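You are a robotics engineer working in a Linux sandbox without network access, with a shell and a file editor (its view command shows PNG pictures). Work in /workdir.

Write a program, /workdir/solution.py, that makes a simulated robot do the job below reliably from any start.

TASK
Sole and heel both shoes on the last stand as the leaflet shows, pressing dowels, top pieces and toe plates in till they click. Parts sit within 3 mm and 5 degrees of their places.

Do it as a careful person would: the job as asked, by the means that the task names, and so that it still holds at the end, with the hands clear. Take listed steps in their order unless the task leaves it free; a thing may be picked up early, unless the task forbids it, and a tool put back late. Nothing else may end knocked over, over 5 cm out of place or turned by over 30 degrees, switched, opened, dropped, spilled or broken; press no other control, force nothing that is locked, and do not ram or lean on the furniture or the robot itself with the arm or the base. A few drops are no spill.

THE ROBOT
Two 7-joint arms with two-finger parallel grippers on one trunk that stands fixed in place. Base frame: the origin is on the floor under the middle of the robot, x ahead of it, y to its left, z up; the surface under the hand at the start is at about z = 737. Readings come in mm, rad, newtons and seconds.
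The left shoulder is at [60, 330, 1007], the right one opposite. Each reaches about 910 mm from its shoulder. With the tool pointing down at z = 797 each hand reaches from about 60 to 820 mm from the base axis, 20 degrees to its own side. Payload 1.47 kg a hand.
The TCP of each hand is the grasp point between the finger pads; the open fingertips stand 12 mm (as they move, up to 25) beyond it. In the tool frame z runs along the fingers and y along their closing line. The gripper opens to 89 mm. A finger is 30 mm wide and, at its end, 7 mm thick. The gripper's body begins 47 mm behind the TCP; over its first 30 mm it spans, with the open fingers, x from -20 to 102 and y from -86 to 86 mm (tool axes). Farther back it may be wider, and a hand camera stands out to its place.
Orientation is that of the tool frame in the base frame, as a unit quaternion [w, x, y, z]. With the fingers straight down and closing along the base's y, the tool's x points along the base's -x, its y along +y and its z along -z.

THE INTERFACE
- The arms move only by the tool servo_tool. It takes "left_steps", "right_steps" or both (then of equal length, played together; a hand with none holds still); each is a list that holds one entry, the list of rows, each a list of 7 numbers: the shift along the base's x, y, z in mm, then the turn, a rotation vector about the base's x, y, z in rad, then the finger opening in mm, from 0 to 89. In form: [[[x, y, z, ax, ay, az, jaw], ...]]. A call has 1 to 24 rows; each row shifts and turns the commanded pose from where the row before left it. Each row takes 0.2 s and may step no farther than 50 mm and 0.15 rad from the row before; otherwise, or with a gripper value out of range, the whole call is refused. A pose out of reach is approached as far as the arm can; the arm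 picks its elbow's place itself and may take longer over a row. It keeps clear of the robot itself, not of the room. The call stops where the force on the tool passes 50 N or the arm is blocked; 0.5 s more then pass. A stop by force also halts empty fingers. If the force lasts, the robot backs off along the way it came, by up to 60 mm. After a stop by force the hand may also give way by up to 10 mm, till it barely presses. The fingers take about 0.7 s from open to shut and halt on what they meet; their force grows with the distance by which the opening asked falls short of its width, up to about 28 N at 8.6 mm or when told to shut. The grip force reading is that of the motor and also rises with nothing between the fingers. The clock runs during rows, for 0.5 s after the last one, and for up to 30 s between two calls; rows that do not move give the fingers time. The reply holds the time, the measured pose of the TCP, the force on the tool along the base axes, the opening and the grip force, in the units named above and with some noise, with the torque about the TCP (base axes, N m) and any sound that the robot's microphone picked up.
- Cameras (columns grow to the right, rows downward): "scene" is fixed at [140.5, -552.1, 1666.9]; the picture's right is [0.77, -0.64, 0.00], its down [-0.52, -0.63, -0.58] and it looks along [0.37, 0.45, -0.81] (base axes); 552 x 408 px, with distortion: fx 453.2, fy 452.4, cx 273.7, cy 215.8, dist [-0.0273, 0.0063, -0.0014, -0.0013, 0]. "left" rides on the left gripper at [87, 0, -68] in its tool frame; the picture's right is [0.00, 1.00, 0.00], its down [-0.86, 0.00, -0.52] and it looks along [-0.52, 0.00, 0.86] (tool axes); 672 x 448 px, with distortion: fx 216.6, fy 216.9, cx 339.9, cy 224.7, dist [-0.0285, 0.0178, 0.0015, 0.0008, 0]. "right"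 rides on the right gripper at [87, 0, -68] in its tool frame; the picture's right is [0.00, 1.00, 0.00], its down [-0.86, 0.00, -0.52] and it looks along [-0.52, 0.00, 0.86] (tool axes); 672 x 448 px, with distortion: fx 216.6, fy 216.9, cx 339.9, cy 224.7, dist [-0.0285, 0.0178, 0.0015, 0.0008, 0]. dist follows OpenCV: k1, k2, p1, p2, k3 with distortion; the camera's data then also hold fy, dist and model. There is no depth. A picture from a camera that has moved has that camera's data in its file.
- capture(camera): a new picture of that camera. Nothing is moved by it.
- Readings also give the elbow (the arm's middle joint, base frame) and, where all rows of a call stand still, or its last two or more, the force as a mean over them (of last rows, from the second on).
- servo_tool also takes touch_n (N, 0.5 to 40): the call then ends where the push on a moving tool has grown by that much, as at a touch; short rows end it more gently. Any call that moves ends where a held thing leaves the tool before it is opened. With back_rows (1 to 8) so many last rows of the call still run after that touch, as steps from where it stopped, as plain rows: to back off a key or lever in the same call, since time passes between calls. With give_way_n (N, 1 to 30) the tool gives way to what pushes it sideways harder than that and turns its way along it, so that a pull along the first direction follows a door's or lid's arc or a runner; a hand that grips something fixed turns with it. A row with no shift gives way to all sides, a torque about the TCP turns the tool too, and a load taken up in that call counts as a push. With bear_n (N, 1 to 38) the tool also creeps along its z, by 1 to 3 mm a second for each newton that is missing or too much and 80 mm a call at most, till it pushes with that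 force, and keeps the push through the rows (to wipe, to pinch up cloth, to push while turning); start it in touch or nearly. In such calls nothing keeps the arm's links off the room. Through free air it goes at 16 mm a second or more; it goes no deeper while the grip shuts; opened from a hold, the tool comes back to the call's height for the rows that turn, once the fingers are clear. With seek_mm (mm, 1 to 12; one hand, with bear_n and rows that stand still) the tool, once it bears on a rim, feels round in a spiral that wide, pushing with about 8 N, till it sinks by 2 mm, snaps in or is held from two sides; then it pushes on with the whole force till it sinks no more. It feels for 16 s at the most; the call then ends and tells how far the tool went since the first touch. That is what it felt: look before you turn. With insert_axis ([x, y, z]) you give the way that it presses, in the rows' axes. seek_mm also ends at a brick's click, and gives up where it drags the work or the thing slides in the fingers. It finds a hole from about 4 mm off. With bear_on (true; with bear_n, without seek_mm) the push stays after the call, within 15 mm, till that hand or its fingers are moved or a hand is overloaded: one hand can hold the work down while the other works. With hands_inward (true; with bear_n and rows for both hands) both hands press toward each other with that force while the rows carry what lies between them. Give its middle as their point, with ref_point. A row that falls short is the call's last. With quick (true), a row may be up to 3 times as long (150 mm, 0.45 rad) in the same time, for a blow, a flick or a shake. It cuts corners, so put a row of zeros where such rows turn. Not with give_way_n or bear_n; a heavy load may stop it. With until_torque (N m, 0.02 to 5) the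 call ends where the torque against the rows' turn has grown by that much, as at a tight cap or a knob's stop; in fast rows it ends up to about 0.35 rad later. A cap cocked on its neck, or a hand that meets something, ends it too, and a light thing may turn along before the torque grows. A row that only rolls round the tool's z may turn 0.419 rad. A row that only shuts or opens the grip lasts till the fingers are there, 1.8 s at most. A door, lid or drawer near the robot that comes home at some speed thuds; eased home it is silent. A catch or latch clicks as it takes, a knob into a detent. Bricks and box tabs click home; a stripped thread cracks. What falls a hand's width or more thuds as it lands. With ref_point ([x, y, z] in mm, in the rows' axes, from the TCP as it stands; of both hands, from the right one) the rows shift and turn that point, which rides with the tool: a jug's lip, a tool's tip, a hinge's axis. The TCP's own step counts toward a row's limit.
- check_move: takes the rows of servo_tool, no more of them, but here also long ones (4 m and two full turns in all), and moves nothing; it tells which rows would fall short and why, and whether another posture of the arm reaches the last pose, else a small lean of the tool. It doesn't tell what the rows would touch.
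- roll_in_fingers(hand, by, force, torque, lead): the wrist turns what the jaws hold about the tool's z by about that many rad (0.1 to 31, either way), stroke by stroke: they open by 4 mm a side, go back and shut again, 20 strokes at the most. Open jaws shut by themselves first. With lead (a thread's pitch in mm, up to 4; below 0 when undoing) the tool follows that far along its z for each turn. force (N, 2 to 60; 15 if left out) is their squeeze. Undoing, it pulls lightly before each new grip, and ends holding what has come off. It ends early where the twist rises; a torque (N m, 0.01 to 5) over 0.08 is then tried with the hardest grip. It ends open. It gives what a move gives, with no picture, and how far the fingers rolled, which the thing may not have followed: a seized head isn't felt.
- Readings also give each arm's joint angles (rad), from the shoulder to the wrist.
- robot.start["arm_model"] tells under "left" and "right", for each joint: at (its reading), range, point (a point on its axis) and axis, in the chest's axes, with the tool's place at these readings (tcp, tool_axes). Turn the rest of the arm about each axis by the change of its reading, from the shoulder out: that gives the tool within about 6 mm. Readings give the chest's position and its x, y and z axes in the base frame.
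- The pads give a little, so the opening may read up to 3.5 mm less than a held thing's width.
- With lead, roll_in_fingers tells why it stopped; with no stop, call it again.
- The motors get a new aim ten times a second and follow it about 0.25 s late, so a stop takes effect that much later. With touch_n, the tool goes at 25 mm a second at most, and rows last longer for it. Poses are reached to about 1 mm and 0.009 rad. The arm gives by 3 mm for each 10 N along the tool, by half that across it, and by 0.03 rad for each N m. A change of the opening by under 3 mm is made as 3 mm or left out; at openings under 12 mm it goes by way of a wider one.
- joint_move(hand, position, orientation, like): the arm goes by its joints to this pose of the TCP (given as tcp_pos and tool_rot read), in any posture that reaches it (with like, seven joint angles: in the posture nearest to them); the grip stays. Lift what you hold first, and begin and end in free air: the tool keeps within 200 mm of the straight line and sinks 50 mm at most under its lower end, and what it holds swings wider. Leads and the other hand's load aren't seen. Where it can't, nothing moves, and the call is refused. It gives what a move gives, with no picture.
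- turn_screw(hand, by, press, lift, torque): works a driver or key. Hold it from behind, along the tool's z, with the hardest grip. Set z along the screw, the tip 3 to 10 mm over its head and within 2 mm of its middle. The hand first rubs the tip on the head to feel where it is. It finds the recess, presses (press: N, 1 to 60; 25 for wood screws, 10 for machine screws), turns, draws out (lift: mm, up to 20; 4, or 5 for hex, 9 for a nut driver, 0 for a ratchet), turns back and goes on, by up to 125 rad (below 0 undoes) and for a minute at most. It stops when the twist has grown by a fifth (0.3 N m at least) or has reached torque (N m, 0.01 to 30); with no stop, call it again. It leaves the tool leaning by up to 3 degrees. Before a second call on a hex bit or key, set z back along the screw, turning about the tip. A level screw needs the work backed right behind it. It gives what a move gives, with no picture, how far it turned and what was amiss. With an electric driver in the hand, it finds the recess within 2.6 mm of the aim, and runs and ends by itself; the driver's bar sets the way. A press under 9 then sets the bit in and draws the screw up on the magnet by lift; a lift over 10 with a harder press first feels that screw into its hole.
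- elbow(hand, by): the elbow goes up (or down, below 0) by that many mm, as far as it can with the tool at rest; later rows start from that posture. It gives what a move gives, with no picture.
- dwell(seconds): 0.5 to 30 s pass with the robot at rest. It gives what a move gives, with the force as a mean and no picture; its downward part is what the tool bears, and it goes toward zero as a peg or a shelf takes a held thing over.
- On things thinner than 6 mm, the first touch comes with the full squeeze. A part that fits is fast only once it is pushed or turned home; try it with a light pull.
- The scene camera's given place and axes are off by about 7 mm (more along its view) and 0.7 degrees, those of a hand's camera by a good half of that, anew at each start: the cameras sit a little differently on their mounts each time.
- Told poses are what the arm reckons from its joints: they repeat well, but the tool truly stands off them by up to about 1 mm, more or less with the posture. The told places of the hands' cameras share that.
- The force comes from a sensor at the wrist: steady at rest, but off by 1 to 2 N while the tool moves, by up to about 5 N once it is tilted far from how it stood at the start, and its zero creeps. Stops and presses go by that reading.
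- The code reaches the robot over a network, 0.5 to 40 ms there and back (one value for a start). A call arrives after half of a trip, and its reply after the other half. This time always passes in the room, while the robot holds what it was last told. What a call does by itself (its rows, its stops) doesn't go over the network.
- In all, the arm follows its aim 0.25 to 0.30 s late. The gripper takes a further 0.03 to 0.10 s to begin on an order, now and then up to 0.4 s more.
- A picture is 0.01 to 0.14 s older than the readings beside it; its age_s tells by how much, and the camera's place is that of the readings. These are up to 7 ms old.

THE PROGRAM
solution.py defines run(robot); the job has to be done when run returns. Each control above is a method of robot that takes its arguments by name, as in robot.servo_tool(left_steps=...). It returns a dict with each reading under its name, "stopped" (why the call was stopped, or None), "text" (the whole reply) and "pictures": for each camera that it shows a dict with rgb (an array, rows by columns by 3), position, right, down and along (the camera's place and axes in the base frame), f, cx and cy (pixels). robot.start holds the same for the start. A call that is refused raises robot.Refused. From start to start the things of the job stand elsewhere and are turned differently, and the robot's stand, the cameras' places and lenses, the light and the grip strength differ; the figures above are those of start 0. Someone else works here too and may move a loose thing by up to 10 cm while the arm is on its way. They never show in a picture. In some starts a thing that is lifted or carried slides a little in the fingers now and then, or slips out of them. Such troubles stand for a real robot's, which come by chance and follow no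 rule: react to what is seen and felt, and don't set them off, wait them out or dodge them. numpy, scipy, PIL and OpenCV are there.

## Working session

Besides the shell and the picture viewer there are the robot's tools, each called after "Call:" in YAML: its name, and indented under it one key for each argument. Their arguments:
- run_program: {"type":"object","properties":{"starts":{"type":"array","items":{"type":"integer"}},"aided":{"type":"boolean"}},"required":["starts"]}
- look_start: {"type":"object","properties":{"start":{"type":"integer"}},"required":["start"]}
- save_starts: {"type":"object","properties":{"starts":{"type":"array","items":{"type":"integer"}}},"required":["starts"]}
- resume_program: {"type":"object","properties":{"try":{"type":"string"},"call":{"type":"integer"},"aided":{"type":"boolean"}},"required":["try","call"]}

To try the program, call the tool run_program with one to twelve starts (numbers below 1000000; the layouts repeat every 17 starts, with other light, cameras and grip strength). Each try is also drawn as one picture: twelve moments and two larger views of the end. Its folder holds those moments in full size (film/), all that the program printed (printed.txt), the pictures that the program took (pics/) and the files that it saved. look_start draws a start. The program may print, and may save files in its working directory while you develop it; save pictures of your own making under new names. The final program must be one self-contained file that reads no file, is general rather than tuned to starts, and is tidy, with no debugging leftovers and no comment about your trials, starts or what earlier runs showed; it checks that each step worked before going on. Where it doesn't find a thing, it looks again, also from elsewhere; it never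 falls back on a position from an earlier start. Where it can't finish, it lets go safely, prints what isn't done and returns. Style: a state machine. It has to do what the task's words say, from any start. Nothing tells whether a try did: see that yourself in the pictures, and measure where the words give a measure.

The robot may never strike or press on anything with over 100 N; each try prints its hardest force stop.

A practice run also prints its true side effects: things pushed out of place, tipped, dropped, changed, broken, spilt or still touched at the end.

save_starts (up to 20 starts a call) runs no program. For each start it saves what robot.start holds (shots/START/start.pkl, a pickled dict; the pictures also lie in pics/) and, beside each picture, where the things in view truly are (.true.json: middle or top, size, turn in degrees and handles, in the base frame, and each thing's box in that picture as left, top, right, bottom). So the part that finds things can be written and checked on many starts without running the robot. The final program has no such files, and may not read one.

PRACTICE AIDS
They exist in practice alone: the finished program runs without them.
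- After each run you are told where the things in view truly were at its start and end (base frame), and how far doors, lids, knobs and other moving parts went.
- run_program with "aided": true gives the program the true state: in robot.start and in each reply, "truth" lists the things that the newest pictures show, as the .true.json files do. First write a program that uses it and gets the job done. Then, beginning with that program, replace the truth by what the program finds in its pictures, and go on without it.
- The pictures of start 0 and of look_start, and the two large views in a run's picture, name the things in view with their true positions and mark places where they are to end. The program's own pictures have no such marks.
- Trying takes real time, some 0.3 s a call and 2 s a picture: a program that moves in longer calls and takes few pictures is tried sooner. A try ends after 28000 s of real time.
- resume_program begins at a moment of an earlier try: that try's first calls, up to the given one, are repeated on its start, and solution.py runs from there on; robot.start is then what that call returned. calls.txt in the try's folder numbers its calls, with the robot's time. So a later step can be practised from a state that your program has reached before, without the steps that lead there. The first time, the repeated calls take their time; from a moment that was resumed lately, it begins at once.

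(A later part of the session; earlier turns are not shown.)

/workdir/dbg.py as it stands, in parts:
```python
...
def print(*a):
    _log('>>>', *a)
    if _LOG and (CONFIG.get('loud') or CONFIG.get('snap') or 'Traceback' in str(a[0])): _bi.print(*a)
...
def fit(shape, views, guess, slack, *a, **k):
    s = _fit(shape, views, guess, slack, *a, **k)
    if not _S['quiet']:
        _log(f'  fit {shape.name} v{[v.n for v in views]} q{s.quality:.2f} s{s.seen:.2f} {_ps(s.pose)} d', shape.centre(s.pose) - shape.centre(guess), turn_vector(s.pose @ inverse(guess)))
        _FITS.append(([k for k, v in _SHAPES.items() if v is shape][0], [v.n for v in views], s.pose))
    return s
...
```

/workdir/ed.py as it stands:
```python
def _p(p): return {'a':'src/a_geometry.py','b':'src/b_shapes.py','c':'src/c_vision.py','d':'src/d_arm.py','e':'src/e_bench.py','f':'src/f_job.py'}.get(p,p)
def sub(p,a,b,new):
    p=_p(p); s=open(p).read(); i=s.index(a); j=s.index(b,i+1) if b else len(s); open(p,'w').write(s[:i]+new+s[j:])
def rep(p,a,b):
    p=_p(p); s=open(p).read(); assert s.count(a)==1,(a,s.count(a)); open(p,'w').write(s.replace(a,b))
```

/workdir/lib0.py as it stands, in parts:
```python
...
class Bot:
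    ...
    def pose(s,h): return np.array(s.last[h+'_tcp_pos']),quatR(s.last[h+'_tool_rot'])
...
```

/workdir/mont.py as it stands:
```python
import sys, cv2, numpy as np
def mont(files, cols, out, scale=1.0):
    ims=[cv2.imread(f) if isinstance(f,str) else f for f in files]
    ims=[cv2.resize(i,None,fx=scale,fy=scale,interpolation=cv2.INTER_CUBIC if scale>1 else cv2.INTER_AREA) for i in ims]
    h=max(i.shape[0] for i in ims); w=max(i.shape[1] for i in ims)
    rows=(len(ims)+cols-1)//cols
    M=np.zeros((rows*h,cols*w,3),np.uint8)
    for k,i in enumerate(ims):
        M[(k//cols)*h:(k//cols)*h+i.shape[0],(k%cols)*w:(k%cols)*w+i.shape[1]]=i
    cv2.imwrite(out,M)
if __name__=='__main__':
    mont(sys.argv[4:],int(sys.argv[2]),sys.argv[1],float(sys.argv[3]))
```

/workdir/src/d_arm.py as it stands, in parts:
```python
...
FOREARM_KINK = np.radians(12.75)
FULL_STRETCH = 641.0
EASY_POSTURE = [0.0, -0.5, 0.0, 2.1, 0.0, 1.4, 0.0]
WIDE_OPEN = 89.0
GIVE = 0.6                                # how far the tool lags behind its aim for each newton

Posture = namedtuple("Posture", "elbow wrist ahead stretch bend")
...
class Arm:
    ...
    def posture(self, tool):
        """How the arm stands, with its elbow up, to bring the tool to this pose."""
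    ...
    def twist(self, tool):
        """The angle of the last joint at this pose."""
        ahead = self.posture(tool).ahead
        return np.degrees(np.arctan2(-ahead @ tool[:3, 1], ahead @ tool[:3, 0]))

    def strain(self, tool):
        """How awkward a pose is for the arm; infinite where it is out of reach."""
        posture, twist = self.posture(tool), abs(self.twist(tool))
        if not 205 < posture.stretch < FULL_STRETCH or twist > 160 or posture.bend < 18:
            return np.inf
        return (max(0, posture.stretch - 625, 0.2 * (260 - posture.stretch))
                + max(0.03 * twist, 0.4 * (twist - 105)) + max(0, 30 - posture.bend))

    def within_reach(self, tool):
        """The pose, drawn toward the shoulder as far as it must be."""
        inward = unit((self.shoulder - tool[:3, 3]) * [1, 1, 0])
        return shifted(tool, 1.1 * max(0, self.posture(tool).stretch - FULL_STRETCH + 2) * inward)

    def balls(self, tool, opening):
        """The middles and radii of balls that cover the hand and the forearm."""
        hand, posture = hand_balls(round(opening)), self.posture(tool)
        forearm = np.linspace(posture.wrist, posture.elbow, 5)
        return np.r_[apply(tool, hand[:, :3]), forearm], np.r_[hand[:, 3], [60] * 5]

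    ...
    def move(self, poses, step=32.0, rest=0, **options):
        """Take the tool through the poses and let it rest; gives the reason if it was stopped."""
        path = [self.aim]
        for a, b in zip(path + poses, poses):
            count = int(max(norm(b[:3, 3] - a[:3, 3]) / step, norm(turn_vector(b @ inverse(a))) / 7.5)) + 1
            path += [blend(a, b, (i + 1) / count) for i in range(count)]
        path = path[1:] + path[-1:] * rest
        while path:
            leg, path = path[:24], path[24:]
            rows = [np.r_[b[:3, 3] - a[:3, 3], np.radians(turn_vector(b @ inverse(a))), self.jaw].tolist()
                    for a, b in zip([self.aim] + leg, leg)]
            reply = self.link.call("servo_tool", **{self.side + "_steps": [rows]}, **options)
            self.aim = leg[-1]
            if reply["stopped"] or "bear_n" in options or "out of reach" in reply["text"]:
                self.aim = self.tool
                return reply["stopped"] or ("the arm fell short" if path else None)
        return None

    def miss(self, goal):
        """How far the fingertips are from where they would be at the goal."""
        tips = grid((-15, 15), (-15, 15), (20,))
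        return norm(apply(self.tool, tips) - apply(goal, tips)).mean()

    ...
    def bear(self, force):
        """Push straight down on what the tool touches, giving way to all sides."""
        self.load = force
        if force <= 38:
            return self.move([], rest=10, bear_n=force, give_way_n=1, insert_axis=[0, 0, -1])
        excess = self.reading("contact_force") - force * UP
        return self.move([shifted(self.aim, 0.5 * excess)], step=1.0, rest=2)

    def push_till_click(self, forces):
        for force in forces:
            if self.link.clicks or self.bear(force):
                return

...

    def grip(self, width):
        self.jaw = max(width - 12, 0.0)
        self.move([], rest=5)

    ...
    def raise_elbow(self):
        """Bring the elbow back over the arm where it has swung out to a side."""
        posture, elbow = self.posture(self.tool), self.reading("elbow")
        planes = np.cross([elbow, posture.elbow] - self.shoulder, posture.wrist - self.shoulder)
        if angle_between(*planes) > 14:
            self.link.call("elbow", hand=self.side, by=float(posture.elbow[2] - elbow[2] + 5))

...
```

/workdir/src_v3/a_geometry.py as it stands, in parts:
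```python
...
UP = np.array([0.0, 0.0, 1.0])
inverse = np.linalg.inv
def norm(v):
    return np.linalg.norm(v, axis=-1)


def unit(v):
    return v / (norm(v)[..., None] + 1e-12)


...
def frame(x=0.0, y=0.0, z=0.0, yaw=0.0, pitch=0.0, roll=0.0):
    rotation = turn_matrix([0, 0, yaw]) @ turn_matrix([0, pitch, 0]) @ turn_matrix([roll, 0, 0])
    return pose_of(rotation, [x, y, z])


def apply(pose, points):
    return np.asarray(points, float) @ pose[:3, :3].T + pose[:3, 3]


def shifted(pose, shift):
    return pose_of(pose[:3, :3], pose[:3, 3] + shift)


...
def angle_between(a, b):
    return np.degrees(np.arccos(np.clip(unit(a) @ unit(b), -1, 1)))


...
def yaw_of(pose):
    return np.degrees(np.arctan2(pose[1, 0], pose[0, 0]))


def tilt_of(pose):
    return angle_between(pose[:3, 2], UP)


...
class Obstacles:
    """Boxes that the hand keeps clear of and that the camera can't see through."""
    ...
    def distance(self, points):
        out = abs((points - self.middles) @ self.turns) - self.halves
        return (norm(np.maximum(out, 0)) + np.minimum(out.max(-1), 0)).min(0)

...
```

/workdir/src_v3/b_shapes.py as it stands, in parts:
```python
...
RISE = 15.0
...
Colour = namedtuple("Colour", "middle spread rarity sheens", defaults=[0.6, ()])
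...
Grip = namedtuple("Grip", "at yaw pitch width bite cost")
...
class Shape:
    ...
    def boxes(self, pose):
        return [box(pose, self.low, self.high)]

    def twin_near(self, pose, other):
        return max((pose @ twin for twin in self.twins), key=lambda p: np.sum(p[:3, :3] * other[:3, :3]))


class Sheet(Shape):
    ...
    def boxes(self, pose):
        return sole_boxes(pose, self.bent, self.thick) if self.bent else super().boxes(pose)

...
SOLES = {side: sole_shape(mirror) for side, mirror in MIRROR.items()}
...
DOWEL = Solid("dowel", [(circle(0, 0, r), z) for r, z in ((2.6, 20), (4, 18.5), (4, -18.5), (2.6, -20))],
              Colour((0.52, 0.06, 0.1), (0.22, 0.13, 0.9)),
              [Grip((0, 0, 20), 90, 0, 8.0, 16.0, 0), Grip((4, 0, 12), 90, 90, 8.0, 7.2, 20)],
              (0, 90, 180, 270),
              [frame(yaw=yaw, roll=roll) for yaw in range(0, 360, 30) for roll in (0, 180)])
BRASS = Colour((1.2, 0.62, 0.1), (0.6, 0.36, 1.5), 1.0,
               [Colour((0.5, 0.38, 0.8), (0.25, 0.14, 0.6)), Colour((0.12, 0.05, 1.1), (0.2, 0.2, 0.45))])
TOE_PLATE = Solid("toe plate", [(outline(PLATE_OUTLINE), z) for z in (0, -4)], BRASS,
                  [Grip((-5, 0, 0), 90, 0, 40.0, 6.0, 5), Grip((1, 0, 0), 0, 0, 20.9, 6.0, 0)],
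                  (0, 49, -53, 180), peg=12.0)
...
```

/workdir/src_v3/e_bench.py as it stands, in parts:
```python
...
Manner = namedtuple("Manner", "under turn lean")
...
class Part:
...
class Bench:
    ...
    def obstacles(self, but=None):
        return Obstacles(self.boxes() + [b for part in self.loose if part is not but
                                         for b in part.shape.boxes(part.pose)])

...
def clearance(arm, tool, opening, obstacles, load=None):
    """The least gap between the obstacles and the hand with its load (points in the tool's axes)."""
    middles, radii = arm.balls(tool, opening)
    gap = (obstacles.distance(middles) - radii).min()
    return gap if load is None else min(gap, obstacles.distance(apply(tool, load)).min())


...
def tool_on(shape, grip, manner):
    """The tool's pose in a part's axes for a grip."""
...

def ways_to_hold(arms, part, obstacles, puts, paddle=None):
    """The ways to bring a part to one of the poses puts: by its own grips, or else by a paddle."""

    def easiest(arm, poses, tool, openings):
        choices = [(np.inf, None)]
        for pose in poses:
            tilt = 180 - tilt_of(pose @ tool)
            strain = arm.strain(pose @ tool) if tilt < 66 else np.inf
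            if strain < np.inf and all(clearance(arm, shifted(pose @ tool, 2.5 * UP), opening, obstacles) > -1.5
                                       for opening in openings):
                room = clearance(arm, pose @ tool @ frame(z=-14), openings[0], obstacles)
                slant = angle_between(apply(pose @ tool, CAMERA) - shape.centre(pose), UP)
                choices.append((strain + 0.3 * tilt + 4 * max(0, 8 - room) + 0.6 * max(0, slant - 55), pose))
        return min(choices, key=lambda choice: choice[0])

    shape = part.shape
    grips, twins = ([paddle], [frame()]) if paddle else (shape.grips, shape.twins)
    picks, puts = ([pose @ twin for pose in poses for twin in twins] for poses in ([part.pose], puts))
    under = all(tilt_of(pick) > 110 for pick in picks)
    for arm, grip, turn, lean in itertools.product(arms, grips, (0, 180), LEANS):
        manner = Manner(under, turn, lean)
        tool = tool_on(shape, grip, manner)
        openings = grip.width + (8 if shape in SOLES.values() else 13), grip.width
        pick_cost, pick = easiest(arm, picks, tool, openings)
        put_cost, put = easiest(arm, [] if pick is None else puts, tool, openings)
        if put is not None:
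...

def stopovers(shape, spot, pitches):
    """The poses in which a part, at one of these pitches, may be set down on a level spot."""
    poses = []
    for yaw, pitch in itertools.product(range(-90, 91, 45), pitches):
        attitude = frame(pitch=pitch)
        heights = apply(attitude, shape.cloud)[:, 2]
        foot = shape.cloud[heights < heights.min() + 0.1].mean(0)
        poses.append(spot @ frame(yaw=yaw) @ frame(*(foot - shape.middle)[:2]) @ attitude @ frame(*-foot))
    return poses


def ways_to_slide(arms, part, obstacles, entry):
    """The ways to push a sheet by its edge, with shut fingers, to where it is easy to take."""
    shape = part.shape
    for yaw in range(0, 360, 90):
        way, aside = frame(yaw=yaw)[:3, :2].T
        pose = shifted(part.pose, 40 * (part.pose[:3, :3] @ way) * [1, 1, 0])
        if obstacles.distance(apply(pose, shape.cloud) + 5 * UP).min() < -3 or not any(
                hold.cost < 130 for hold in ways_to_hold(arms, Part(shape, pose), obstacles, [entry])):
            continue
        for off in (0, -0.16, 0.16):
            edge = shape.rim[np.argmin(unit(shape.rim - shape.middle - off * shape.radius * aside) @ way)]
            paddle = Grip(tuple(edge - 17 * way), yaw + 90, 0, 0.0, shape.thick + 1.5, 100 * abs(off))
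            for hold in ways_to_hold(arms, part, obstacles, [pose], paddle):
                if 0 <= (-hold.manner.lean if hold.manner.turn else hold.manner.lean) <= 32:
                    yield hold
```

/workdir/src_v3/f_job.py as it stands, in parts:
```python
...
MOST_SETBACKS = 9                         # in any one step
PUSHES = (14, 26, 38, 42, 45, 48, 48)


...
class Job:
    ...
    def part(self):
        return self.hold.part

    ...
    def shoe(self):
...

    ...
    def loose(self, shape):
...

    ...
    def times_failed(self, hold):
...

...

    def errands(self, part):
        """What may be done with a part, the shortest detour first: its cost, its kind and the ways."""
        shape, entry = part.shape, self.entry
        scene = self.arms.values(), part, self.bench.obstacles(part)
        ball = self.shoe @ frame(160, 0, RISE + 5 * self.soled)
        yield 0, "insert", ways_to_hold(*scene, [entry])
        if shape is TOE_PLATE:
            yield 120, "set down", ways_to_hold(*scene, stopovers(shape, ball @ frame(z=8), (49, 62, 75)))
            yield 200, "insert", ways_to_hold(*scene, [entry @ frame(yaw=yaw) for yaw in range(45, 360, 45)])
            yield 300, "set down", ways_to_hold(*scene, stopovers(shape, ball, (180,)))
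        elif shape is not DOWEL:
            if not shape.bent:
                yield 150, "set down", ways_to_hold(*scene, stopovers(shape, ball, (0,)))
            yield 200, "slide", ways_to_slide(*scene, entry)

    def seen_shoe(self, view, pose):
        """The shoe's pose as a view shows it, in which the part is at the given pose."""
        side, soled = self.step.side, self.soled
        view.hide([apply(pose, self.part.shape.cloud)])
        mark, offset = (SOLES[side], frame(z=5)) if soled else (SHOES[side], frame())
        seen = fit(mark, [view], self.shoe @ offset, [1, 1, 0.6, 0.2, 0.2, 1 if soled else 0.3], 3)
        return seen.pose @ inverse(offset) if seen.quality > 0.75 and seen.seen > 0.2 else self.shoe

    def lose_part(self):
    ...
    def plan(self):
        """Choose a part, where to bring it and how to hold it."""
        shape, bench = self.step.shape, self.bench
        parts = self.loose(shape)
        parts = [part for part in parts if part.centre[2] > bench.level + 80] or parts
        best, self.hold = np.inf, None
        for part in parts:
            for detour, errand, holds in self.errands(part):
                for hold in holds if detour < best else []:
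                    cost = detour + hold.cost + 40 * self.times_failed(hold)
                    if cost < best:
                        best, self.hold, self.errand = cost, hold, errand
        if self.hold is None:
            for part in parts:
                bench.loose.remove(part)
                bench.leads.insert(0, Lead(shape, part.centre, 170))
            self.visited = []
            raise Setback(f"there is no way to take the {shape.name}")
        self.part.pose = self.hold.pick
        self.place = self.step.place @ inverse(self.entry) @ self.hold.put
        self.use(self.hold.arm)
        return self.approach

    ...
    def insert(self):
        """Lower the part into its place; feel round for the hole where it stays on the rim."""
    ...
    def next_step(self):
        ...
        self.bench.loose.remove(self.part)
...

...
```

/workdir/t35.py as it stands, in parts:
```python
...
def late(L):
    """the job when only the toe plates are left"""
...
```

```bash
cd /workdir && python3 - <<'E'
from ed import *
# ---- arm
rep('d','FULL_STRETCH = 641.0','FULL_STRETCH = 644.0')
rep('d','GIVE = 0.6                                # how far the tool lags behind its aim for each newton',
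 'GIVE = (0.25, 0.7)                        # how far each newton on the tool moves it outward and up')
rep('d','''        return (max(0, posture.stretch - 625, 0.2 * (260 - posture.stretch))''','''        return (max(0, posture.stretch - 625, 8 * (posture.stretch - 637), 0.2 * (260 - posture.stretch))''')
sub('d','    def within_reach(self, tool):','    def balls(self','''    def outward(self, tool):
        return unit((tool[:3, 3] - self.shoulder) * [1, 1, 0])

    def within_reach(self, tool):
        """The pose, drawn toward the shoulder as far as it must be."""
        return shifted(tool, -1.1 * max(0, self.posture(tool).stretch - FULL_STRETCH + 3) * self.outward(tool))

''')
rep('d','''        path = path[1:] + path[-1:] * rest
        while path:
            leg, path = path[:24], path[24:]
''','''        path = path[1:] + path[-1:] * rest
        most = 16 if step > 30 else 24
        while path:
            count = int(np.ceil(len(path) / np.ceil(len(path) / most))) if step > 30 else most
            leg, path = path[:count], path[count:]
''')
rep('d','''                return reply["stopped"] or ("the arm fell short" if path else None)
        return None
''','''                return reply["stopped"] or ("the arm fell short" if path else None)
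            if path and step > 30:
                self.raise_elbow()
        return None
''')
sub('d','    def push_till_click(self, forces):','    def grip(self','''    def push_till_click(self):
        """Push harder and harder; give up where the fingertips slip off."""
        start = self.tool
        for force in PUSHES:
            if self.link.clicks or self.miss(start) > 11 or self.bear(force):
                return

    def draw_back(self, height):
        """Raise the tool, and take back in the same row what the arm has given under a push."""
        tool = self.tool
        self.aim = shifted(tool, -self.load * (GIVE[0] * self.outward(tool) + GIVE[1] * UP))
        self.move([self.within_reach(shifted(tool, height * UP))], step=49.9 if self.load > 3 else 10, rest=1)
        self.aim, self.load = self.tool, 0

''')
rep('d','WIDE_OPEN = 89.0\n','WIDE_OPEN = 89.0\nPUSHES = (14, 26, 38, 42, 45, 48, 48)\n')
rep('f','PUSHES = (14, 26, 38, 42, 45, 48, 48)\n','')
# ---- shapes
rep('b','''    def twin_near(self, pose, other):
''','''    def makeshifts(self):
        """Grips across the part in all directions: good enough to move it, but not to fit it."""
        grips = []
        for yaw in range(0, 180, 15):
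            line = frame(yaw=yaw)[:3, 0]
            along = self.cloud @ line
            a, b = (self.cloud[abs(along - end) < 0.3].mean(0) * [1, 1, 0] for end in (along.min(), along.max()))
            if angle_between(b - a, line) < 38 and norm(np.cross(b - a, line)) < 22:
                grips.append(Grip(tuple((a + b) / 2), yaw, 0, np.ptp(along), self.grips[0].bite,
                                  angle_between(b - a, line)))
        return grips

    def lying(self, spot, yaw, pitch):
        """The pose in which the part touches a level spot."""
        attitude = frame(pitch=pitch)
        heights = apply(attitude, self.cloud)[:, 2]
        foot = self.cloud[heights < heights.min() + 0.1].mean(0)
        return spot @ frame(yaw=yaw) @ frame(*(foot - self.middle)[:2]) @ attitude @ frame(*-foot)

    def twin_near(self, pose, other):
''')
rep('b','''BRASS = Colour(''','''DOWEL_END_GRIPS = [Grip((4, aside, 0), 0, 90, 40.0, 7.5, aside) for aside in (0, 13)]
BRASS = Colour(''')
rep('b','Grip((4, 0, 12), 90, 90, 8.0, 7.2, 20)','Grip((4, 0, 12), 90, 90, 8.0, 8.3, 20)')
# ---- bench
rep('e','''def ways_to_hold(arms, part, obstacles, puts, paddle=None):
    """The ways to bring a part to one of the poses puts: by its own grips, or else by a paddle."""
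''','''def ways_to_hold(arms, part, obstacles, puts, grips):
    """The ways to bring a part to one of the poses puts, by one of the grips."""
''')
rep('e','''    grips, twins = ([paddle], [frame()]) if paddle else (shape.grips, shape.twins)
''','''    twins = shape.twins if grips[0].width else [frame()]
''')
sub('e','def stopovers(shape, spot, pitches):','def ways_to_slide','''def cost_to_fit(arms, part, obstacles, entry):
    return min((hold.cost for hold in ways_to_hold(arms, part, obstacles, [entry], part.shape.grips)), default=np.inf)


def stopovers(arms, part, obstacles, entry, spots):
    """The poses in which to set a part down on one of the spots, so that it is then easy to fit."""
    shape = part.shape
    rest, *others = {TOE_PLATE: (49, 62, 75), DOWEL: (90,)}.get(
        shape, (0, 70, -70) if tilt_of(part.pose) > 90 else (0,))
    choices = []
    for spot in spots:
        costs = [cost_to_fit(arms, Part(shape, shape.lying(spot, yaw, rest)), obstacles, entry)
                 for yaw in range(-15, 330, 30)]
        choices += zip(np.maximum(costs, np.roll(costs, -1)), itertools.repeat(spot), range(0, 360, 30))
    least = min(cost for cost, _, _ in choices)
    return [shifted(shape.lying(spot, yaw, pitch), 8 * (shape is TOE_PLATE) * UP)
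            for cost, spot, yaw in choices if cost < least + 45 for pitch in (rest, *others)]


''')
rep('e','''        if obstacles.distance(apply(pose, shape.cloud) + 5 * UP).min() < -3 or not any(
                hold.cost < 130 for hold in ways_to_hold(arms, Part(shape, pose), obstacles, [entry])):
''','''        if (obstacles.distance(apply(pose, shape.cloud) + 5 * UP).min() < -3
                or cost_to_fit(arms, Part(shape, pose), obstacles, entry) > 130):
''')
rep('e','[pose], paddle):','[pose], [paddle]):')
# ---- job
sub('f','    def errands(self, part):','    def seen_shoe','''    def errands(self, part):
        """What may be done with a part, the shortest detour first: its cost, its kind and the ways."""
        shape, entry = part.shape, self.entry
        scene = self.arms.values(), part, self.bench.obstacles(part)
        yield 0, "insert", ways_to_hold(*scene, [entry], shape.grips)
        if shape in SOLES.values():
            yield 200, "slide", ways_to_slide(*scene, entry)
            return
        ball, heel = self.shoe @ frame(160, 0, RISE + 5 * self.soled), self.shoe @ frame(16, 0, 32)
        stops = stopovers(*scene, entry, [ball, heel] if shape is TOE_PLATE else [ball])
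        yield 120, "set down", ways_to_hold(*scene, stops, shape.grips)
        if shape is TOE_PLATE:
            askew = [entry @ frame(yaw=yaw) for yaw in range(45, 360, 45)]
            yield 200, "insert", ways_to_hold(*scene, askew, shape.grips)
        makeshifts = DOWEL_END_GRIPS if shape is DOWEL else shape.makeshifts()
        yield 200, "set down", ways_to_hold(*scene, stops, makeshifts)
        if isinstance(shape, Sheet):
            yield 240, "slide", ways_to_slide(*scene, entry)
        rest = min(shape.rests, key=lambda pitch: tilt_of(part.pose @ frame(pitch=-pitch)))
        yield 300, "set down", ways_to_hold(*scene, [shape.lying(ball, yaw, rest) for yaw in range(0, 360, 45)],
                                            makeshifts)

''')
rep('f','''                for hold in holds if detour < best else []:
                    cost = detour + hold.cost + 40 * self.times_failed(hold)
                    if cost < best:
                        best, self.hold, self.errand = cost, hold, errand
''','''                for hold in holds if detour < best else []:
                    cost = detour + hold.cost + 40 * self.times_failed(hold)
                    if cost < best:
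                        best, self.hold, self.errand = cost, hold, errand
                if best < detour + 160:
                    break
''')
E
cat > t40.py <<'E'
from t35 import *
import off
lg=off._log
for L in map(int,sys.argv[1:]) if sys.argv[1:] else range(17):
    job=late(L); job.use=lambda a:None; o=[]
    for k in range(7):
        if not job.steps: break
        t=time.time(); off._log=lambda *a:None
        try: job.plan()
        except Setback: o.append('NONE'); break
        finally: off._log=lg
        h=job.hold; rel=inverse(job.shoe)@h.put
        o.append(f'{job.errand[:3]} {h.arm.side[0]}{h.cost:.0f} g{h.grip.yaw} {tuple(map(int,h.manner))}'+(f' at{rel[0,3]:.0f} y{yaw_of(rel):.0f} t{tilt_of(rel):.0f}' if job.errand!='insert' or abs(yaw_of(rel))>5 else '')+f' {time.time()-t:.0f}s |')
        if job.errand=='insert' and abs(yaw_of(rel))<5: off._log=lambda *a:None; job.next_step(); off._log=lg
        elif job.errand=='insert': job.part.pose=h.put@frame(z=-4)
        else:
            spot=job.shoe@(frame(160,0,20) if rel[0,3]>100 else frame(16,0,32)); job.part.pose=TOE_PLATE.lying(spot,yaw_of(rel),49 if 20<tilt_of(rel)<90 else round(tilt_of(rel)))
    print(L,*o)
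E
time python3 t40.py
```

```text
>>> 0 ins l102 g0 (0, 0, 0) 0s | ins r144 g90 (0, 0, -48) 0s |
>>> 1 ins l83 g90 (0, 0, 0) 0s | ins r116 g0 (0, 180, 0) 0s |
>>> 2 ins r121 g90 (0, 0, -24) 0s | ins l75 g0 (0, 0, 8) 0s |
>>> 3 ins r89 g0 (0, 0, 0) 0s | ins l88 g0 (0, 180, 24) 0s |
>>> 4 ins r84 g0 (0, 180, 0) 0s | ins l85 g0 (0, 0, 0) 0s |
>>> 5 ins r81 g0 (0, 180, 0) 0s | NONE
>>> 6 ins l128 g90 (0, 0, -16) 3s | NONE
>>> 7 ins r54 g0 (0, 180, 0) 0s | ins l82 g0 (0, 0, 0) 0s |
>>> 8 ins l131 g90 (0, 0, -8) 0s | set r113 g0 (0, 180, -8) at19 y-60 t49 3s | ins l76 g90 (0, 0, -8) 0s |
>>> 9 ins r85 g90 (0, 0, 0) 0s | ins l85 g0 (0, 180, 0) 0s |
>>> 10 ins l176 g90 (0, 0, -48) 6s | set r123 g0 (0, 180, 0) at16 y-90 t49 3s | ins l75 g90 (0, 0, -8) 0s |
>>> 11 ins r46 g0 (0, 0, 0) 0s | ins l81 g0 (0, 180, 0) 0s |
>>> 12 ins r85 g0 (0, 180, 0) 0s | ins l86 g0 (0, 0, 0) 0s |
>>> 13 ins r81 g0 (0, 0, 0) 0s | ins l77 g0 (0, 0, 0) 0s |
>>> 14 ins r83 g90 (0, 0, 0) 0s | set l114 g90 (0, 180, -16) at157 y-120 t49 3s | ins l83 g90 (0, 0, 0) 0s |
>>> 15 ins r72 g0 (0, 180, 0) 1s | ins l73 g0 (0, 0, 0) 0s |
>>> 16 ins r85 g0 (0, 180, 0) 0s | ins l67 g0 (0, 0, 0) 0s |
real	0m34.848s
user	0m34.778s
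sys	0m0.115s
```

```bash
cd /workdir && cat > t41.py <<'E'
from t35 import *
for L,i in ((5,1),(6,0)):
    job=late(L); p=job.bench.loose[i]; ob=job.bench.obstacles(p); sh=p.shape
    print(L,'stand',ps(job.bench.stand),'plate in stand',ps(inverse(job.bench.stand)@p.pose), 'leaflet', job.bench.leaflet is not None and ps(job.bench.leaflet))
    R=[]
    for arm,g,t,l in itertools.product(job.arms.values(),sh.grips+sh.makeshifts(),(0,180),range(-64,65,4)):
        tool=p.pose@tool_on(sh,g,Manner(False,t,l)); po=arm.posture(tool)
        c=min(clearance(arm,shifted(tool,2.5*UP),o,ob) for o in (g.width+13,g.width))
        R.append((max(po.stretch-644,0)+max(-c-1.5,0)+max(0,18-po.bend)+max(0,abs(arm.twist(tool))-160),arm.side,g.yaw,round(g.width),t,l,round(po.stretch),round(c,1),round(po.bend),round(arm.twist(tool))))
    for r in sorted(R)[:8]: print(*r)
print([(g.yaw,round(g.width),round(g.cost)) for g in TOE_PLATE.makeshifts()])
E
python3 t41.py; ./sm.py 020/5 -a | tail -3 | cut -c1-400;  ./sm.py 020/6 -a | tail -3 | cut -c1-400
```

```text
>>> 5 stand [455.88 -16.77 855.5 ] yaw -0.1 tilt 0.0 plate in stand [ 66.   103.85 -98.5 ] yaw -26.9 tilt 0.0 leaflet [ 732.63 -271.06  737.22] yaw 2.0 tilt 60.3
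>>> 1.8501966913052783 left 30 31 0 -64 418 -3.4 45 153
>>> 2.6241629531926733 left 30 31 0 -60 415 -4.1 43 151
>>> 3.2237526802396133 left 165 26 180 -48 541 -4.7 79 143
>>> 3.2684904986013414 left 165 26 0 44 531 -4.8 75 -39
>>> 3.2684904986013414 left 165 26 180 -44 531 -4.8 75 141
>>> 3.4265248064277785 left 30 31 0 -48 410 -4.9 39 140
>>> 3.4265248064277785 left 30 31 180 48 410 -4.9 39 -40
>>> 3.5352872983236594 left 165 26 180 -64 578 -5.0 94 145
>>> 6 stand [545.19 106.39 862.5 ] yaw 5.4 tilt 0.0 plate in stand [ 270.98  -32.13 -108.5 ] yaw 75.6 tilt 0.0 leaflet [ 869.61 -228.59  743.82] yaw 8.0 tilt 60.1
>>> 10.050430142497513 left 135 36 180 -24 641 -11.6 50 51
>>> 10.634687145173949 left 120 39 0 28 653 -3.5 62 -112
>>> 11.000148494967853 left 150 31 180 -24 626 -12.5 39 34
>>> 11.37455151922278 left 120 39 180 -28 653 -4.2 62 68
>>> 12.463310801816757 left 120 39 0 32 646 -12.0 56 -106
>>> 12.463310801816757 left 120 39 180 -32 646 -12.0 56 74
>>> 12.974690959800066 left 150 31 180 -20 639 -14.5 48 30
>>> 13.124183945953778 left 135 36 0 32 622 -14.6 38 -116
>>> [(0, 21, 0), (15, 26, 37), (30, 31, 30), (45, 36, 22), (60, 39, 13), (75, 40, 3), (90, 40, 0), (105, 40, 3), (120, 39, 13), (135, 36, 22), (150, 31, 30), (165, 26, 37)]
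  7 dowel L #208: | seek 9.3 | sh 3.4 | held push 0 38 -11.8 | before 4.2 | pressed 1 38 -1.9
  8 sole L #238: | HOLD l 99 54.5 (0, 180, -32) | sh 0.8 | seen 0.93 [0.2 0.3 0.0] [-0.0 -0.1 0.2] | before 0.2
  9 sole R #261: | Setback: there is no way to take the sole | SEARCH | Setback: there is no way to take the sole | SEARCH | Setback: there is no way to take the sole | SEARCH | Setback: there is no way to take the sole | SEARCH | Setback: there is no way to take the sole | SEARCH | Setback: there is no way to take the sole | SEARCH | Setback: there is no way to take the sole | SEARCH | Setback: t
  4 dowel R #121: | sh 5.5 | held push 0 38 -11.6 | before 1.6 | pressed 1 26 -0.5
  5 dowel R #146: | seek 9.9 | sh 3.8 | held push 0 38 -12.1 | before 3.7 | pressed 0 45 -26.5 | Setback: the dowel does not go home | SEARCHx2 | THUD | SEARCHx11 | HOLD l 115 8.0 (0, 0, 32) | Setback: the dowel is not where it was | SEARCHx15 | HOLD l 115 8.0 (0, 180, 32) | Setback: the dowel is not where it was | SEARCHx23 | HOLD l 91 8.0 (0, 0, 0) | sh 7.6 | held push 0 38 -12.1 | before 5.2 | 
  6 dowel L #478: | Setback: the dowel is not where it was | SEARCHx17 | HOLD l 116 8.0 (0, 180, 32) | Setback: the dowel is not where it was | SEARCHx17 | HOLD l 140 8.0 (0, 180, 32) | Setback: the dowel is not where it was | SEARCHx17 | HOLD r 143 8.0 (0, 0, 32) | Setback: the dowel is not where it was | SEARCHx17 | HOLD r 143 8.0 (0, 180, 32) | Setback: the dowel is not where it was | SEARCHx17
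```

```bash
cd /workdir && cat > t42.py <<'E'
from t35 import *
def who(arm,tool,o,job,p):
    B=job.bench.boxes(); m,r=arm.balls(tool,o); D=np.array([Obstacles([b]).distance(m)-r for b in B]); i,j=np.unravel_index(D.argmin(),D.shape)
    return f'{D.min():.1f} box{apply(inverse(job.bench.stand),B[i][0][:3,3]).round()}±{B[i][1].round()} ball{apply(inverse(tool),m[j]).round()}r{r[j]:.0f}'
if __name__=='__main__':
  for L,i,ys in ((5,1,(0,30)),(6,0,(120,135,150))):
    job=late(L); p=job.bench.loose[i]; sh=p.shape; arm=job.arms['left']
    print(L,{s:ps(inverse(job.bench.stand)@m) for s,m in job.bench.mats.items()})
    for g in sh.makeshifts():
        if g.yaw in ys:
            for t,l in itertools.product((0,180),(16,24,32,40)):
                l=l if t==0 else -l
                tool=p.pose@tool_on(sh,g,Manner(False,t,l)); po=arm.posture(tool)
                print(g.yaw,t,l,(-tool[:3,2]).round(2),round(po.stretch),round(po.bend),round(arm.twist(tool)),who(arm,shifted(tool,2.5*UP),g.width+13,job,p))
E
python3 t42.py; python3 - <<'E'
import sys; sys.path.insert(0,'/workdir')
import cv2
from mont import mont
mont([cv2.imread(f'/workdir/shots/{s}/pics/000_{c}.png') for s,c in ((5,'left'),(22,'left'),(6,'left'),(23,'left'))],2,'/workdir/v/a.png')
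E
```

```text
>>> 5 {'right': '[  80.58 -280.72 -124.5 ] yaw 5.1 tilt 0.0', 'left': '[ 146.69  313.01 -124.5 ] yaw -9.9 tilt 0.0'}
>>> 0 0 16 [-0.13 -0.25  0.96] 456 43 66 -39.9 box[ 72.  57. -12.]±[18. 28. 16.] ball[  0. -24. -72.]r30
>>> 0 0 24 [-0.18 -0.36  0.91] 464 48 57 -41.6 box[ 72.  57. -12.]±[18. 28. 16.] ball[  0. -24. -72.]r30
>>> 0 0 32 [-0.24 -0.47  0.85] 474 54 50 -45.1 box[ 72.  57. -12.]±[18. 28. 16.] ball[ -0. -24. -72.]r30
>>> 0 0 40 [-0.29 -0.57  0.77] 486 61 44 -44.2 box[ 15.  59. -16.]±[36. 27. 16.] ball[  0.  24. -72.]r30
>>> 0 180 -16 [-0.13 -0.25  0.96] 456 43 -114 -39.9 box[ 72.  57. -12.]±[18. 28. 16.] ball[  0.  24. -72.]r30
>>> 0 180 -24 [-0.18 -0.36  0.91] 464 48 -123 -41.6 box[ 72.  57. -12.]±[18. 28. 16.] ball[ -0.  24. -72.]r30
>>> 0 180 -32 [-0.24 -0.47  0.85] 474 54 -130 -45.1 box[ 72.  57. -12.]±[18. 28. 16.] ball[  0.  24. -72.]r30
>>> 0 180 -40 [-0.29 -0.57  0.77] 486 61 -136 -44.2 box[ 15.  59. -16.]±[36. 27. 16.] ball[  0. -24. -72.]r30
>>> 30 0 16 [ 0.01 -0.28  0.96] 487 53 43 -34.7 box[ 15.  59. -16.]±[36. 27. 16.] ball[ -0.  24. -72.]r30
>>> 30 0 24 [ 0.02 -0.41  0.91] 510 62 39 -37.4 box[ 15.  59. -16.]±[36. 27. 16.] ball[ -0.  24. -72.]r30
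>>> 30 0 32 [ 0.03 -0.53  0.85] 534 71 36 -39.2 box[ 15.  59. -16.]±[36. 27. 16.] ball[  0.  24. -72.]r30
>>> 30 0 40 [ 0.03 -0.64  0.77] 558 81 34 -38.6 box[ 15.  59. -16.]±[36. 27. 16.] ball[  0.  24. -72.]r30
>>> 30 180 -16 [ 0.01 -0.28  0.96] 487 53 -137 -34.7 box[ 15.  59. -16.]±[36. 27. 16.] ball[ -0. -24. -72.]r30
>>> 30 180 -24 [ 0.02 -0.41  0.91] 510 62 -141 -37.4 box[ 15.  59. -16.]±[36. 27. 16.] ball[ -0. -24. -72.]r30
>>> 30 180 -32 [ 0.03 -0.53  0.85] 534 71 -144 -39.2 box[ 15.  59. -16.]±[36. 27. 16.] ball[ -0. -24. -72.]r30
>>> 30 180 -40 [ 0.03 -0.64  0.77] 558 81 -146 -38.6 box[ 15.  59. -16.]±[36. 27. 16.] ball[  0. -24. -72.]r30
>>> 6 {'right': '[  87.42 -285.65 -124.5 ] yaw -4.4 tilt 0.0', 'left': '[ 100.55  288.83 -124.5 ] yaw 3.6 tilt 0.0'}
>>> 120 0 16 [-0.1   0.26  0.96] 677 68 -120 -8.4 box[218.  65.  -1.]±[ 6. 20. 16.] ball[ 86.  -8. -84.]r22
>>> 120 0 24 [-0.15  0.38  0.91] 660 64 -115 -0.4 box[205. -64.  -1.]±[ 7. 26. 16.] ball[ -5. -53. -59.]r13
>>> 120 0 32 [-0.19  0.49  0.85] 646 56 -106 -12.0 box[218.  65.  18.]±[ 6. 20.  2.] ball[   0.  -10. -125.]r36
>>> 120 0 40 [-0.23  0.6   0.77] 635 50 -93 -23.8 box[218.  65.  -1.]±[ 6. 20. 16.] ball[  -0.  -10. -125.]r36
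>>> 120 180 -16 [-0.1   0.26  0.96] 677 68 60 -3.5 box[205. -64.  -1.]±[ 7. 26. 16.] ball[  5.  53. -59.]r13
>>> 120 180 -24 [-0.15  0.38  0.91] 660 64 65 -2.4 box[218.  65.  -1.]±[ 6. 20. 16.] ball[ -43.    6. -108.]r19
>>> 120 180 -32 [-0.19  0.49  0.85] 646 56 74 -12.0 box[218.  65.  18.]±[ 6. 20.  2.] ball[   0.   10. -125.]r36
>>> 120 180 -40 [-0.23  0.6   0.77] 635 50 87 -23.8 box[218.  65.  -1.]±[ 6. 20. 16.] ball[  -0.   10. -125.]r36
>>> 135 0 16 [-0.16  0.22  0.96] 663 64 -137 -11.8 box[205.  64.  -1.]±[ 7. 26. 16.] ball[ 86.  -8. -84.]r22
>>> 135 0 24 [-0.24  0.33  0.91] 641 50 -129 -17.8 box[218.  65.  -1.]±[ 6. 20. 16.] ball[  55.   -0. -108.]r15
>>> 135 0 32 [-0.31  0.43  0.85] 622 38 -116 -14.6 box[218.  65.  18.]±[ 6. 20.  2.] ball[  -0.    0. -150.]r40
>>> 135 0 40 [-0.38  0.52  0.77] 608 33 -99 -30.9 box[205.  64.  -1.]±[ 7. 26. 16.] ball[  -0.  -10. -125.]r36
>>> 135 180 -16 [-0.16  0.22  0.96] 663 64 43 -9.4 box[218. -65.  -1.]±[ 6. 20. 16.] ball[  0.  24. -72.]r30
>>> 135 180 -24 [-0.24  0.33  0.91] 641 50 51 -11.6 box[218.  65.  -1.]±[ 6. 20. 16.] ball[ -43.   -6. -108.]r19
>>> 135 180 -32 [-0.31  0.43  0.85] 622 38 64 -20.3 box[218.  65.  -1.]±[ 6. 20. 16.] ball[ -43.    6. -108.]r19
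>>> 135 180 -40 [-0.38  0.52  0.77] 608 33 81 -30.9 box[205.  64.  -1.]±[ 7. 26. 16.] ball[  -0.   10. -125.]r36
>>> 150 0 16 [-0.21  0.17  0.96] 652 62 -154 -24.6 box[170.  60. -23.]±[25. 26. 13.] ball[ 86.  -8. -84.]r22
>>> 150 0 24 [-0.32  0.26  0.91] 626 39 -146 -16.6 box[170.  60. -23.]±[25. 26. 13.] ball[ 86.   8. -84.]r22
>>> 150 0 32 [-0.41  0.33  0.85] 604 26 -133 -19.4 box[170.  60. -23.]±[25. 26. 13.] ball[  55.   -0. -108.]r15
>>> 150 0 40 [-0.5   0.4   0.77] 587 18 -107 -33.7 box[205.  64.  -1.]±[ 7. 26. 16.] ball[   0.   10. -125.]r36
>>> 150 180 -16 [-0.21  0.17  0.96] 652 62 26 -14.8 box[218. -65.  -1.]±[ 6. 20. 16.] ball[  0.  24. -72.]r30
>>> 150 180 -24 [-0.32  0.26  0.91] 626 39 34 -12.5 box[205.  64.  -1.]±[ 7. 26. 16.] ball[ -43.   -6. -108.]r19
>>> 150 180 -32 [-0.41  0.33  0.85] 604 26 47 -21.4 box[205.  64.  -1.]±[ 7. 26. 16.] ball[ -43.   -6. -108.]r19
>>> 150 180 -40 [-0.5   0.4   0.77] 587 18 73 -33.7 box[205.  64.  -1.]±[ 7. 26. 16.] ball[   0.  -10. -125.]r36
```

View /workdir/v/a.png

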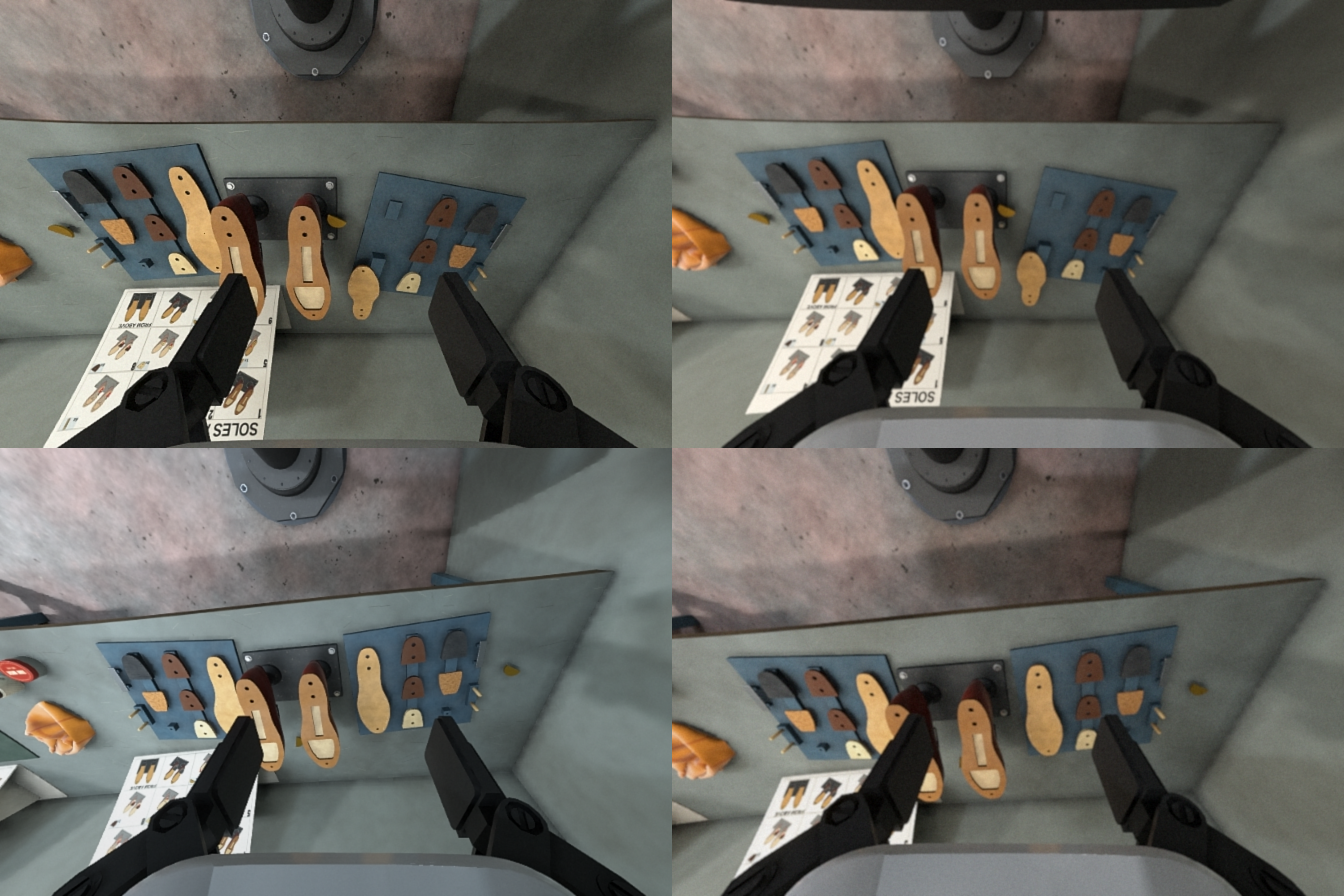

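```bash
cd /workdir && cat > t43.py <<'E'
from t42 import *
job=late(5); p=job.bench.loose[1]; sh=p.shape; arm=job.arms['left']
for g in sh.makeshifts():
    if g.yaw in (0,15,30,45,60):
        for t,l in itertools.product((0,180),(24,32,40,48)):
            l=-l if t==0 else l
            tool=p.pose@tool_on(sh,g,Manner(False,t,l)); po=arm.posture(tool)
            print(g.yaw,t,l,(-tool[:3,2]).round(2),round(po.stretch),round(po.bend),round(arm.twist(tool)),who(arm,shifted(tool,2.5*UP),g.width+13,job,p))
E
python3 t43.py
```

```text
>>> 0 0 -24 [0.18 0.36 0.91] 462 47 122 -15.1 box[14. 60. 28.]±[32. 27.  4.] ball[ 86.   8. -84.]r22
>>> 0 0 -32 [0.24 0.47 0.85] 471 53 129 -9.6 box[14. 60. 28.]±[32. 27.  4.] ball[ 86.   8. -84.]r22
>>> 0 0 -40 [0.29 0.57 0.77] 483 60 135 -7.3 box[ 42.  60. -46.]±[64. 26. 36.] ball[ 13. -23.  16.]r2
>>> 0 0 -48 [0.34 0.66 0.67] 495 67 140 -5.7 box[ 42.  60. -46.]±[64. 26. 36.] ball[ 13. -22.  16.]r2
>>> 0 180 24 [0.18 0.36 0.91] 462 47 -58 -10.6 box[100.  58.  -6.]±[ 8. 33. 16.] ball[-17.  38. -54.]r12
>>> 0 180 32 [0.24 0.47 0.85] 471 53 -51 -7.1 box[118.  59.  -3.]±[10. 38. 16.] ball[-17.  38. -54.]r12
>>> 0 180 40 [0.29 0.57 0.77] 483 60 -45 -7.3 box[ 42.  60. -46.]±[64. 26. 36.] ball[-13.  22.  16.]r2
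>>> 0 180 48 [0.34 0.66 0.67] 495 67 -40 -5.7 box[ 42.  60. -46.]±[64. 26. 36.] ball[-13.  22.  16.]r2
>>> 15 0 -24 [0.08 0.4  0.91] 437 39 113 -15.2 box[14. 60. 28.]±[32. 27.  4.] ball[ 86.   8. -84.]r22
>>> 15 0 -32 [0.11 0.52 0.85] 439 43 123 -9.2 box[14. 60. 28.]±[32. 27.  4.] ball[ 86.   8. -84.]r22
>>> 15 0 -40 [0.13 0.63 0.77] 443 49 132 -7.6 box[ 42.  60. -46.]±[64. 26. 36.] ball[ 13. -21.  15.]r2
>>> 15 0 -48 [0.15 0.73 0.67] 450 56 139 -7.5 box[ 42.  60. -46.]±[64. 26. 36.] ball[ 13. -25.  15.]r2
>>> 15 180 24 [0.08 0.4  0.91] 437 39 -67 -10.1 box[ 42.  60. -46.]±[64. 26. 36.] ball[-10.  25.   4.]r6
>>> 15 180 32 [0.11 0.52 0.85] 439 43 -57 -7.8 box[ 42.  60. -46.]±[64. 26. 36.] ball[-10.  25.   4.]r6
>>> 15 180 40 [0.13 0.63 0.77] 443 49 -48 -7.6 box[ 42.  60. -46.]±[64. 26. 36.] ball[-13.  21.  15.]r2
>>> 15 180 48 [0.15 0.73 0.67] 450 56 -41 -7.5 box[ 42.  60. -46.]±[64. 26. 36.] ball[-13.  25.  15.]r2
>>> 30 0 -24 [-0.02  0.41  0.91] 414 30 104 -8.3 box[14. 60. 28.]±[32. 27.  4.] ball[ 86.   8. -84.]r22
>>> 30 0 -32 [-0.03  0.53  0.85] 411 34 119 -7.4 box[ 42.  60. -65.]±[28. 24. 55.] ball[13. 28. 22.]r2
>>> 30 0 -40 [-0.03  0.64  0.77] 410 37 131 -6.1 box[ 42.  60. -65.]±[28. 24. 55.] ball[13. 27. 22.]r2
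>>> 30 0 -48 [-0.04  0.74  0.67] 410 39 140 -4.9 box[ 42.  60. -46.]±[64. 26. 36.] ball[13. 24. 22.]r2
>>> 30 180 24 [-0.02  0.41  0.91] 414 30 -76 -7.8 box[ 42.  60. -65.]±[28. 24. 55.] ball[-13. -28.  22.]r2
>>> 30 180 32 [-0.03  0.53  0.85] 411 34 -61 -7.4 box[ 42.  60. -65.]±[28. 24. 55.] ball[-13. -28.  22.]r2
>>> 30 180 40 [-0.03  0.64  0.77] 410 37 -49 -6.1 box[ 42.  60. -65.]±[28. 24. 55.] ball[-13. -28.  22.]r2
>>> 30 180 48 [-0.04  0.74  0.67] 410 39 -40 -4.9 box[ 42.  60. -46.]±[64. 26. 36.] ball[-13. -24.  22.]r2
>>> 45 0 -24 [-0.13  0.39  0.91] 394 21 95 -11.9 box[ 42.  60. -65.]±[28. 24. 55.] ball[13. 30. 21.]r2
>>> 45 0 -32 [-0.16  0.5   0.85] 388 21 117 -11.5 box[ 42.  60. -65.]±[28. 24. 55.] ball[13. 30. 21.]r2
>>> 45 0 -40 [-0.2   0.61  0.77] 385 20 133 -10.2 box[ 42.  60. -65.]±[28. 24. 55.] ball[13. 30. 21.]r2
>>> 45 0 -48 [-0.23  0.71  0.67] 381 20 144 -8.5 box[ 42.  60. -65.]±[28. 24. 55.] ball[13. 30. 21.]r2
>>> 45 180 24 [-0.13  0.39  0.91] 394 21 -85 -11.9 box[ 42.  60. -65.]±[28. 24. 55.] ball[-13. -30.  21.]r2
>>> 45 180 32 [-0.16  0.5   0.85] 388 21 -63 -11.5 box[ 42.  60. -65.]±[28. 24. 55.] ball[-13. -30.  21.]r2
>>> 45 180 40 [-0.2   0.61  0.77] 385 20 -47 -10.2 box[ 42.  60. -65.]±[28. 24. 55.] ball[-13. -30.  21.]r2
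>>> 45 180 48 [-0.23  0.71  0.67] 381 20 -36 -8.5 box[ 42.  60. -65.]±[28. 24. 55.] ball[-13. -30.  21.]r2
>>> 60 0 -24 [-0.22  0.34  0.91] 377 13 88 -17.4 box[ 42.  60. -46.]±[64. 26. 36.] ball[  9.  64. -42.]r9
>>> 60 0 -32 [-0.29  0.44  0.85] 371 8 124 -15.1 box[ 42.  60. -65.]±[28. 24. 55.] ball[13. 31. 21.]r2
>>> 60 0 -40 [-0.35  0.54  0.77] 373 7 140 -14.0 box[ 42.  60. -65.]±[28. 24. 55.] ball[13. 32. 21.]r2
>>> 60 0 -48 [-0.4   0.62  0.67] 366 7 151 -12.5 box[ 42.  60. -65.]±[28. 24. 55.] ball[13. 32. 21.]r2
>>> 60 180 24 [-0.22  0.34  0.91] 377 13 -92 -17.4 box[ 42.  60. -46.]±[64. 26. 36.] ball[ -9. -64. -42.]r9
>>> 60 180 32 [-0.29  0.44  0.85] 371 8 -56 -15.1 box[ 42.  60. -65.]±[28. 24. 55.] ball[-13. -32.  21.]r2
>>> 60 180 40 [-0.35  0.54  0.77] 373 7 -40 -14.0 box[ 42.  60. -65.]±[28. 24. 55.] ball[-13. -32.  21.]r2
>>> 60 180 48 [-0.4   0.62  0.67] 366 7 -29 -12.5 box[ 42.  60. -65.]±[28. 24. 55.] ball[-13. -31.  21.]r2
```

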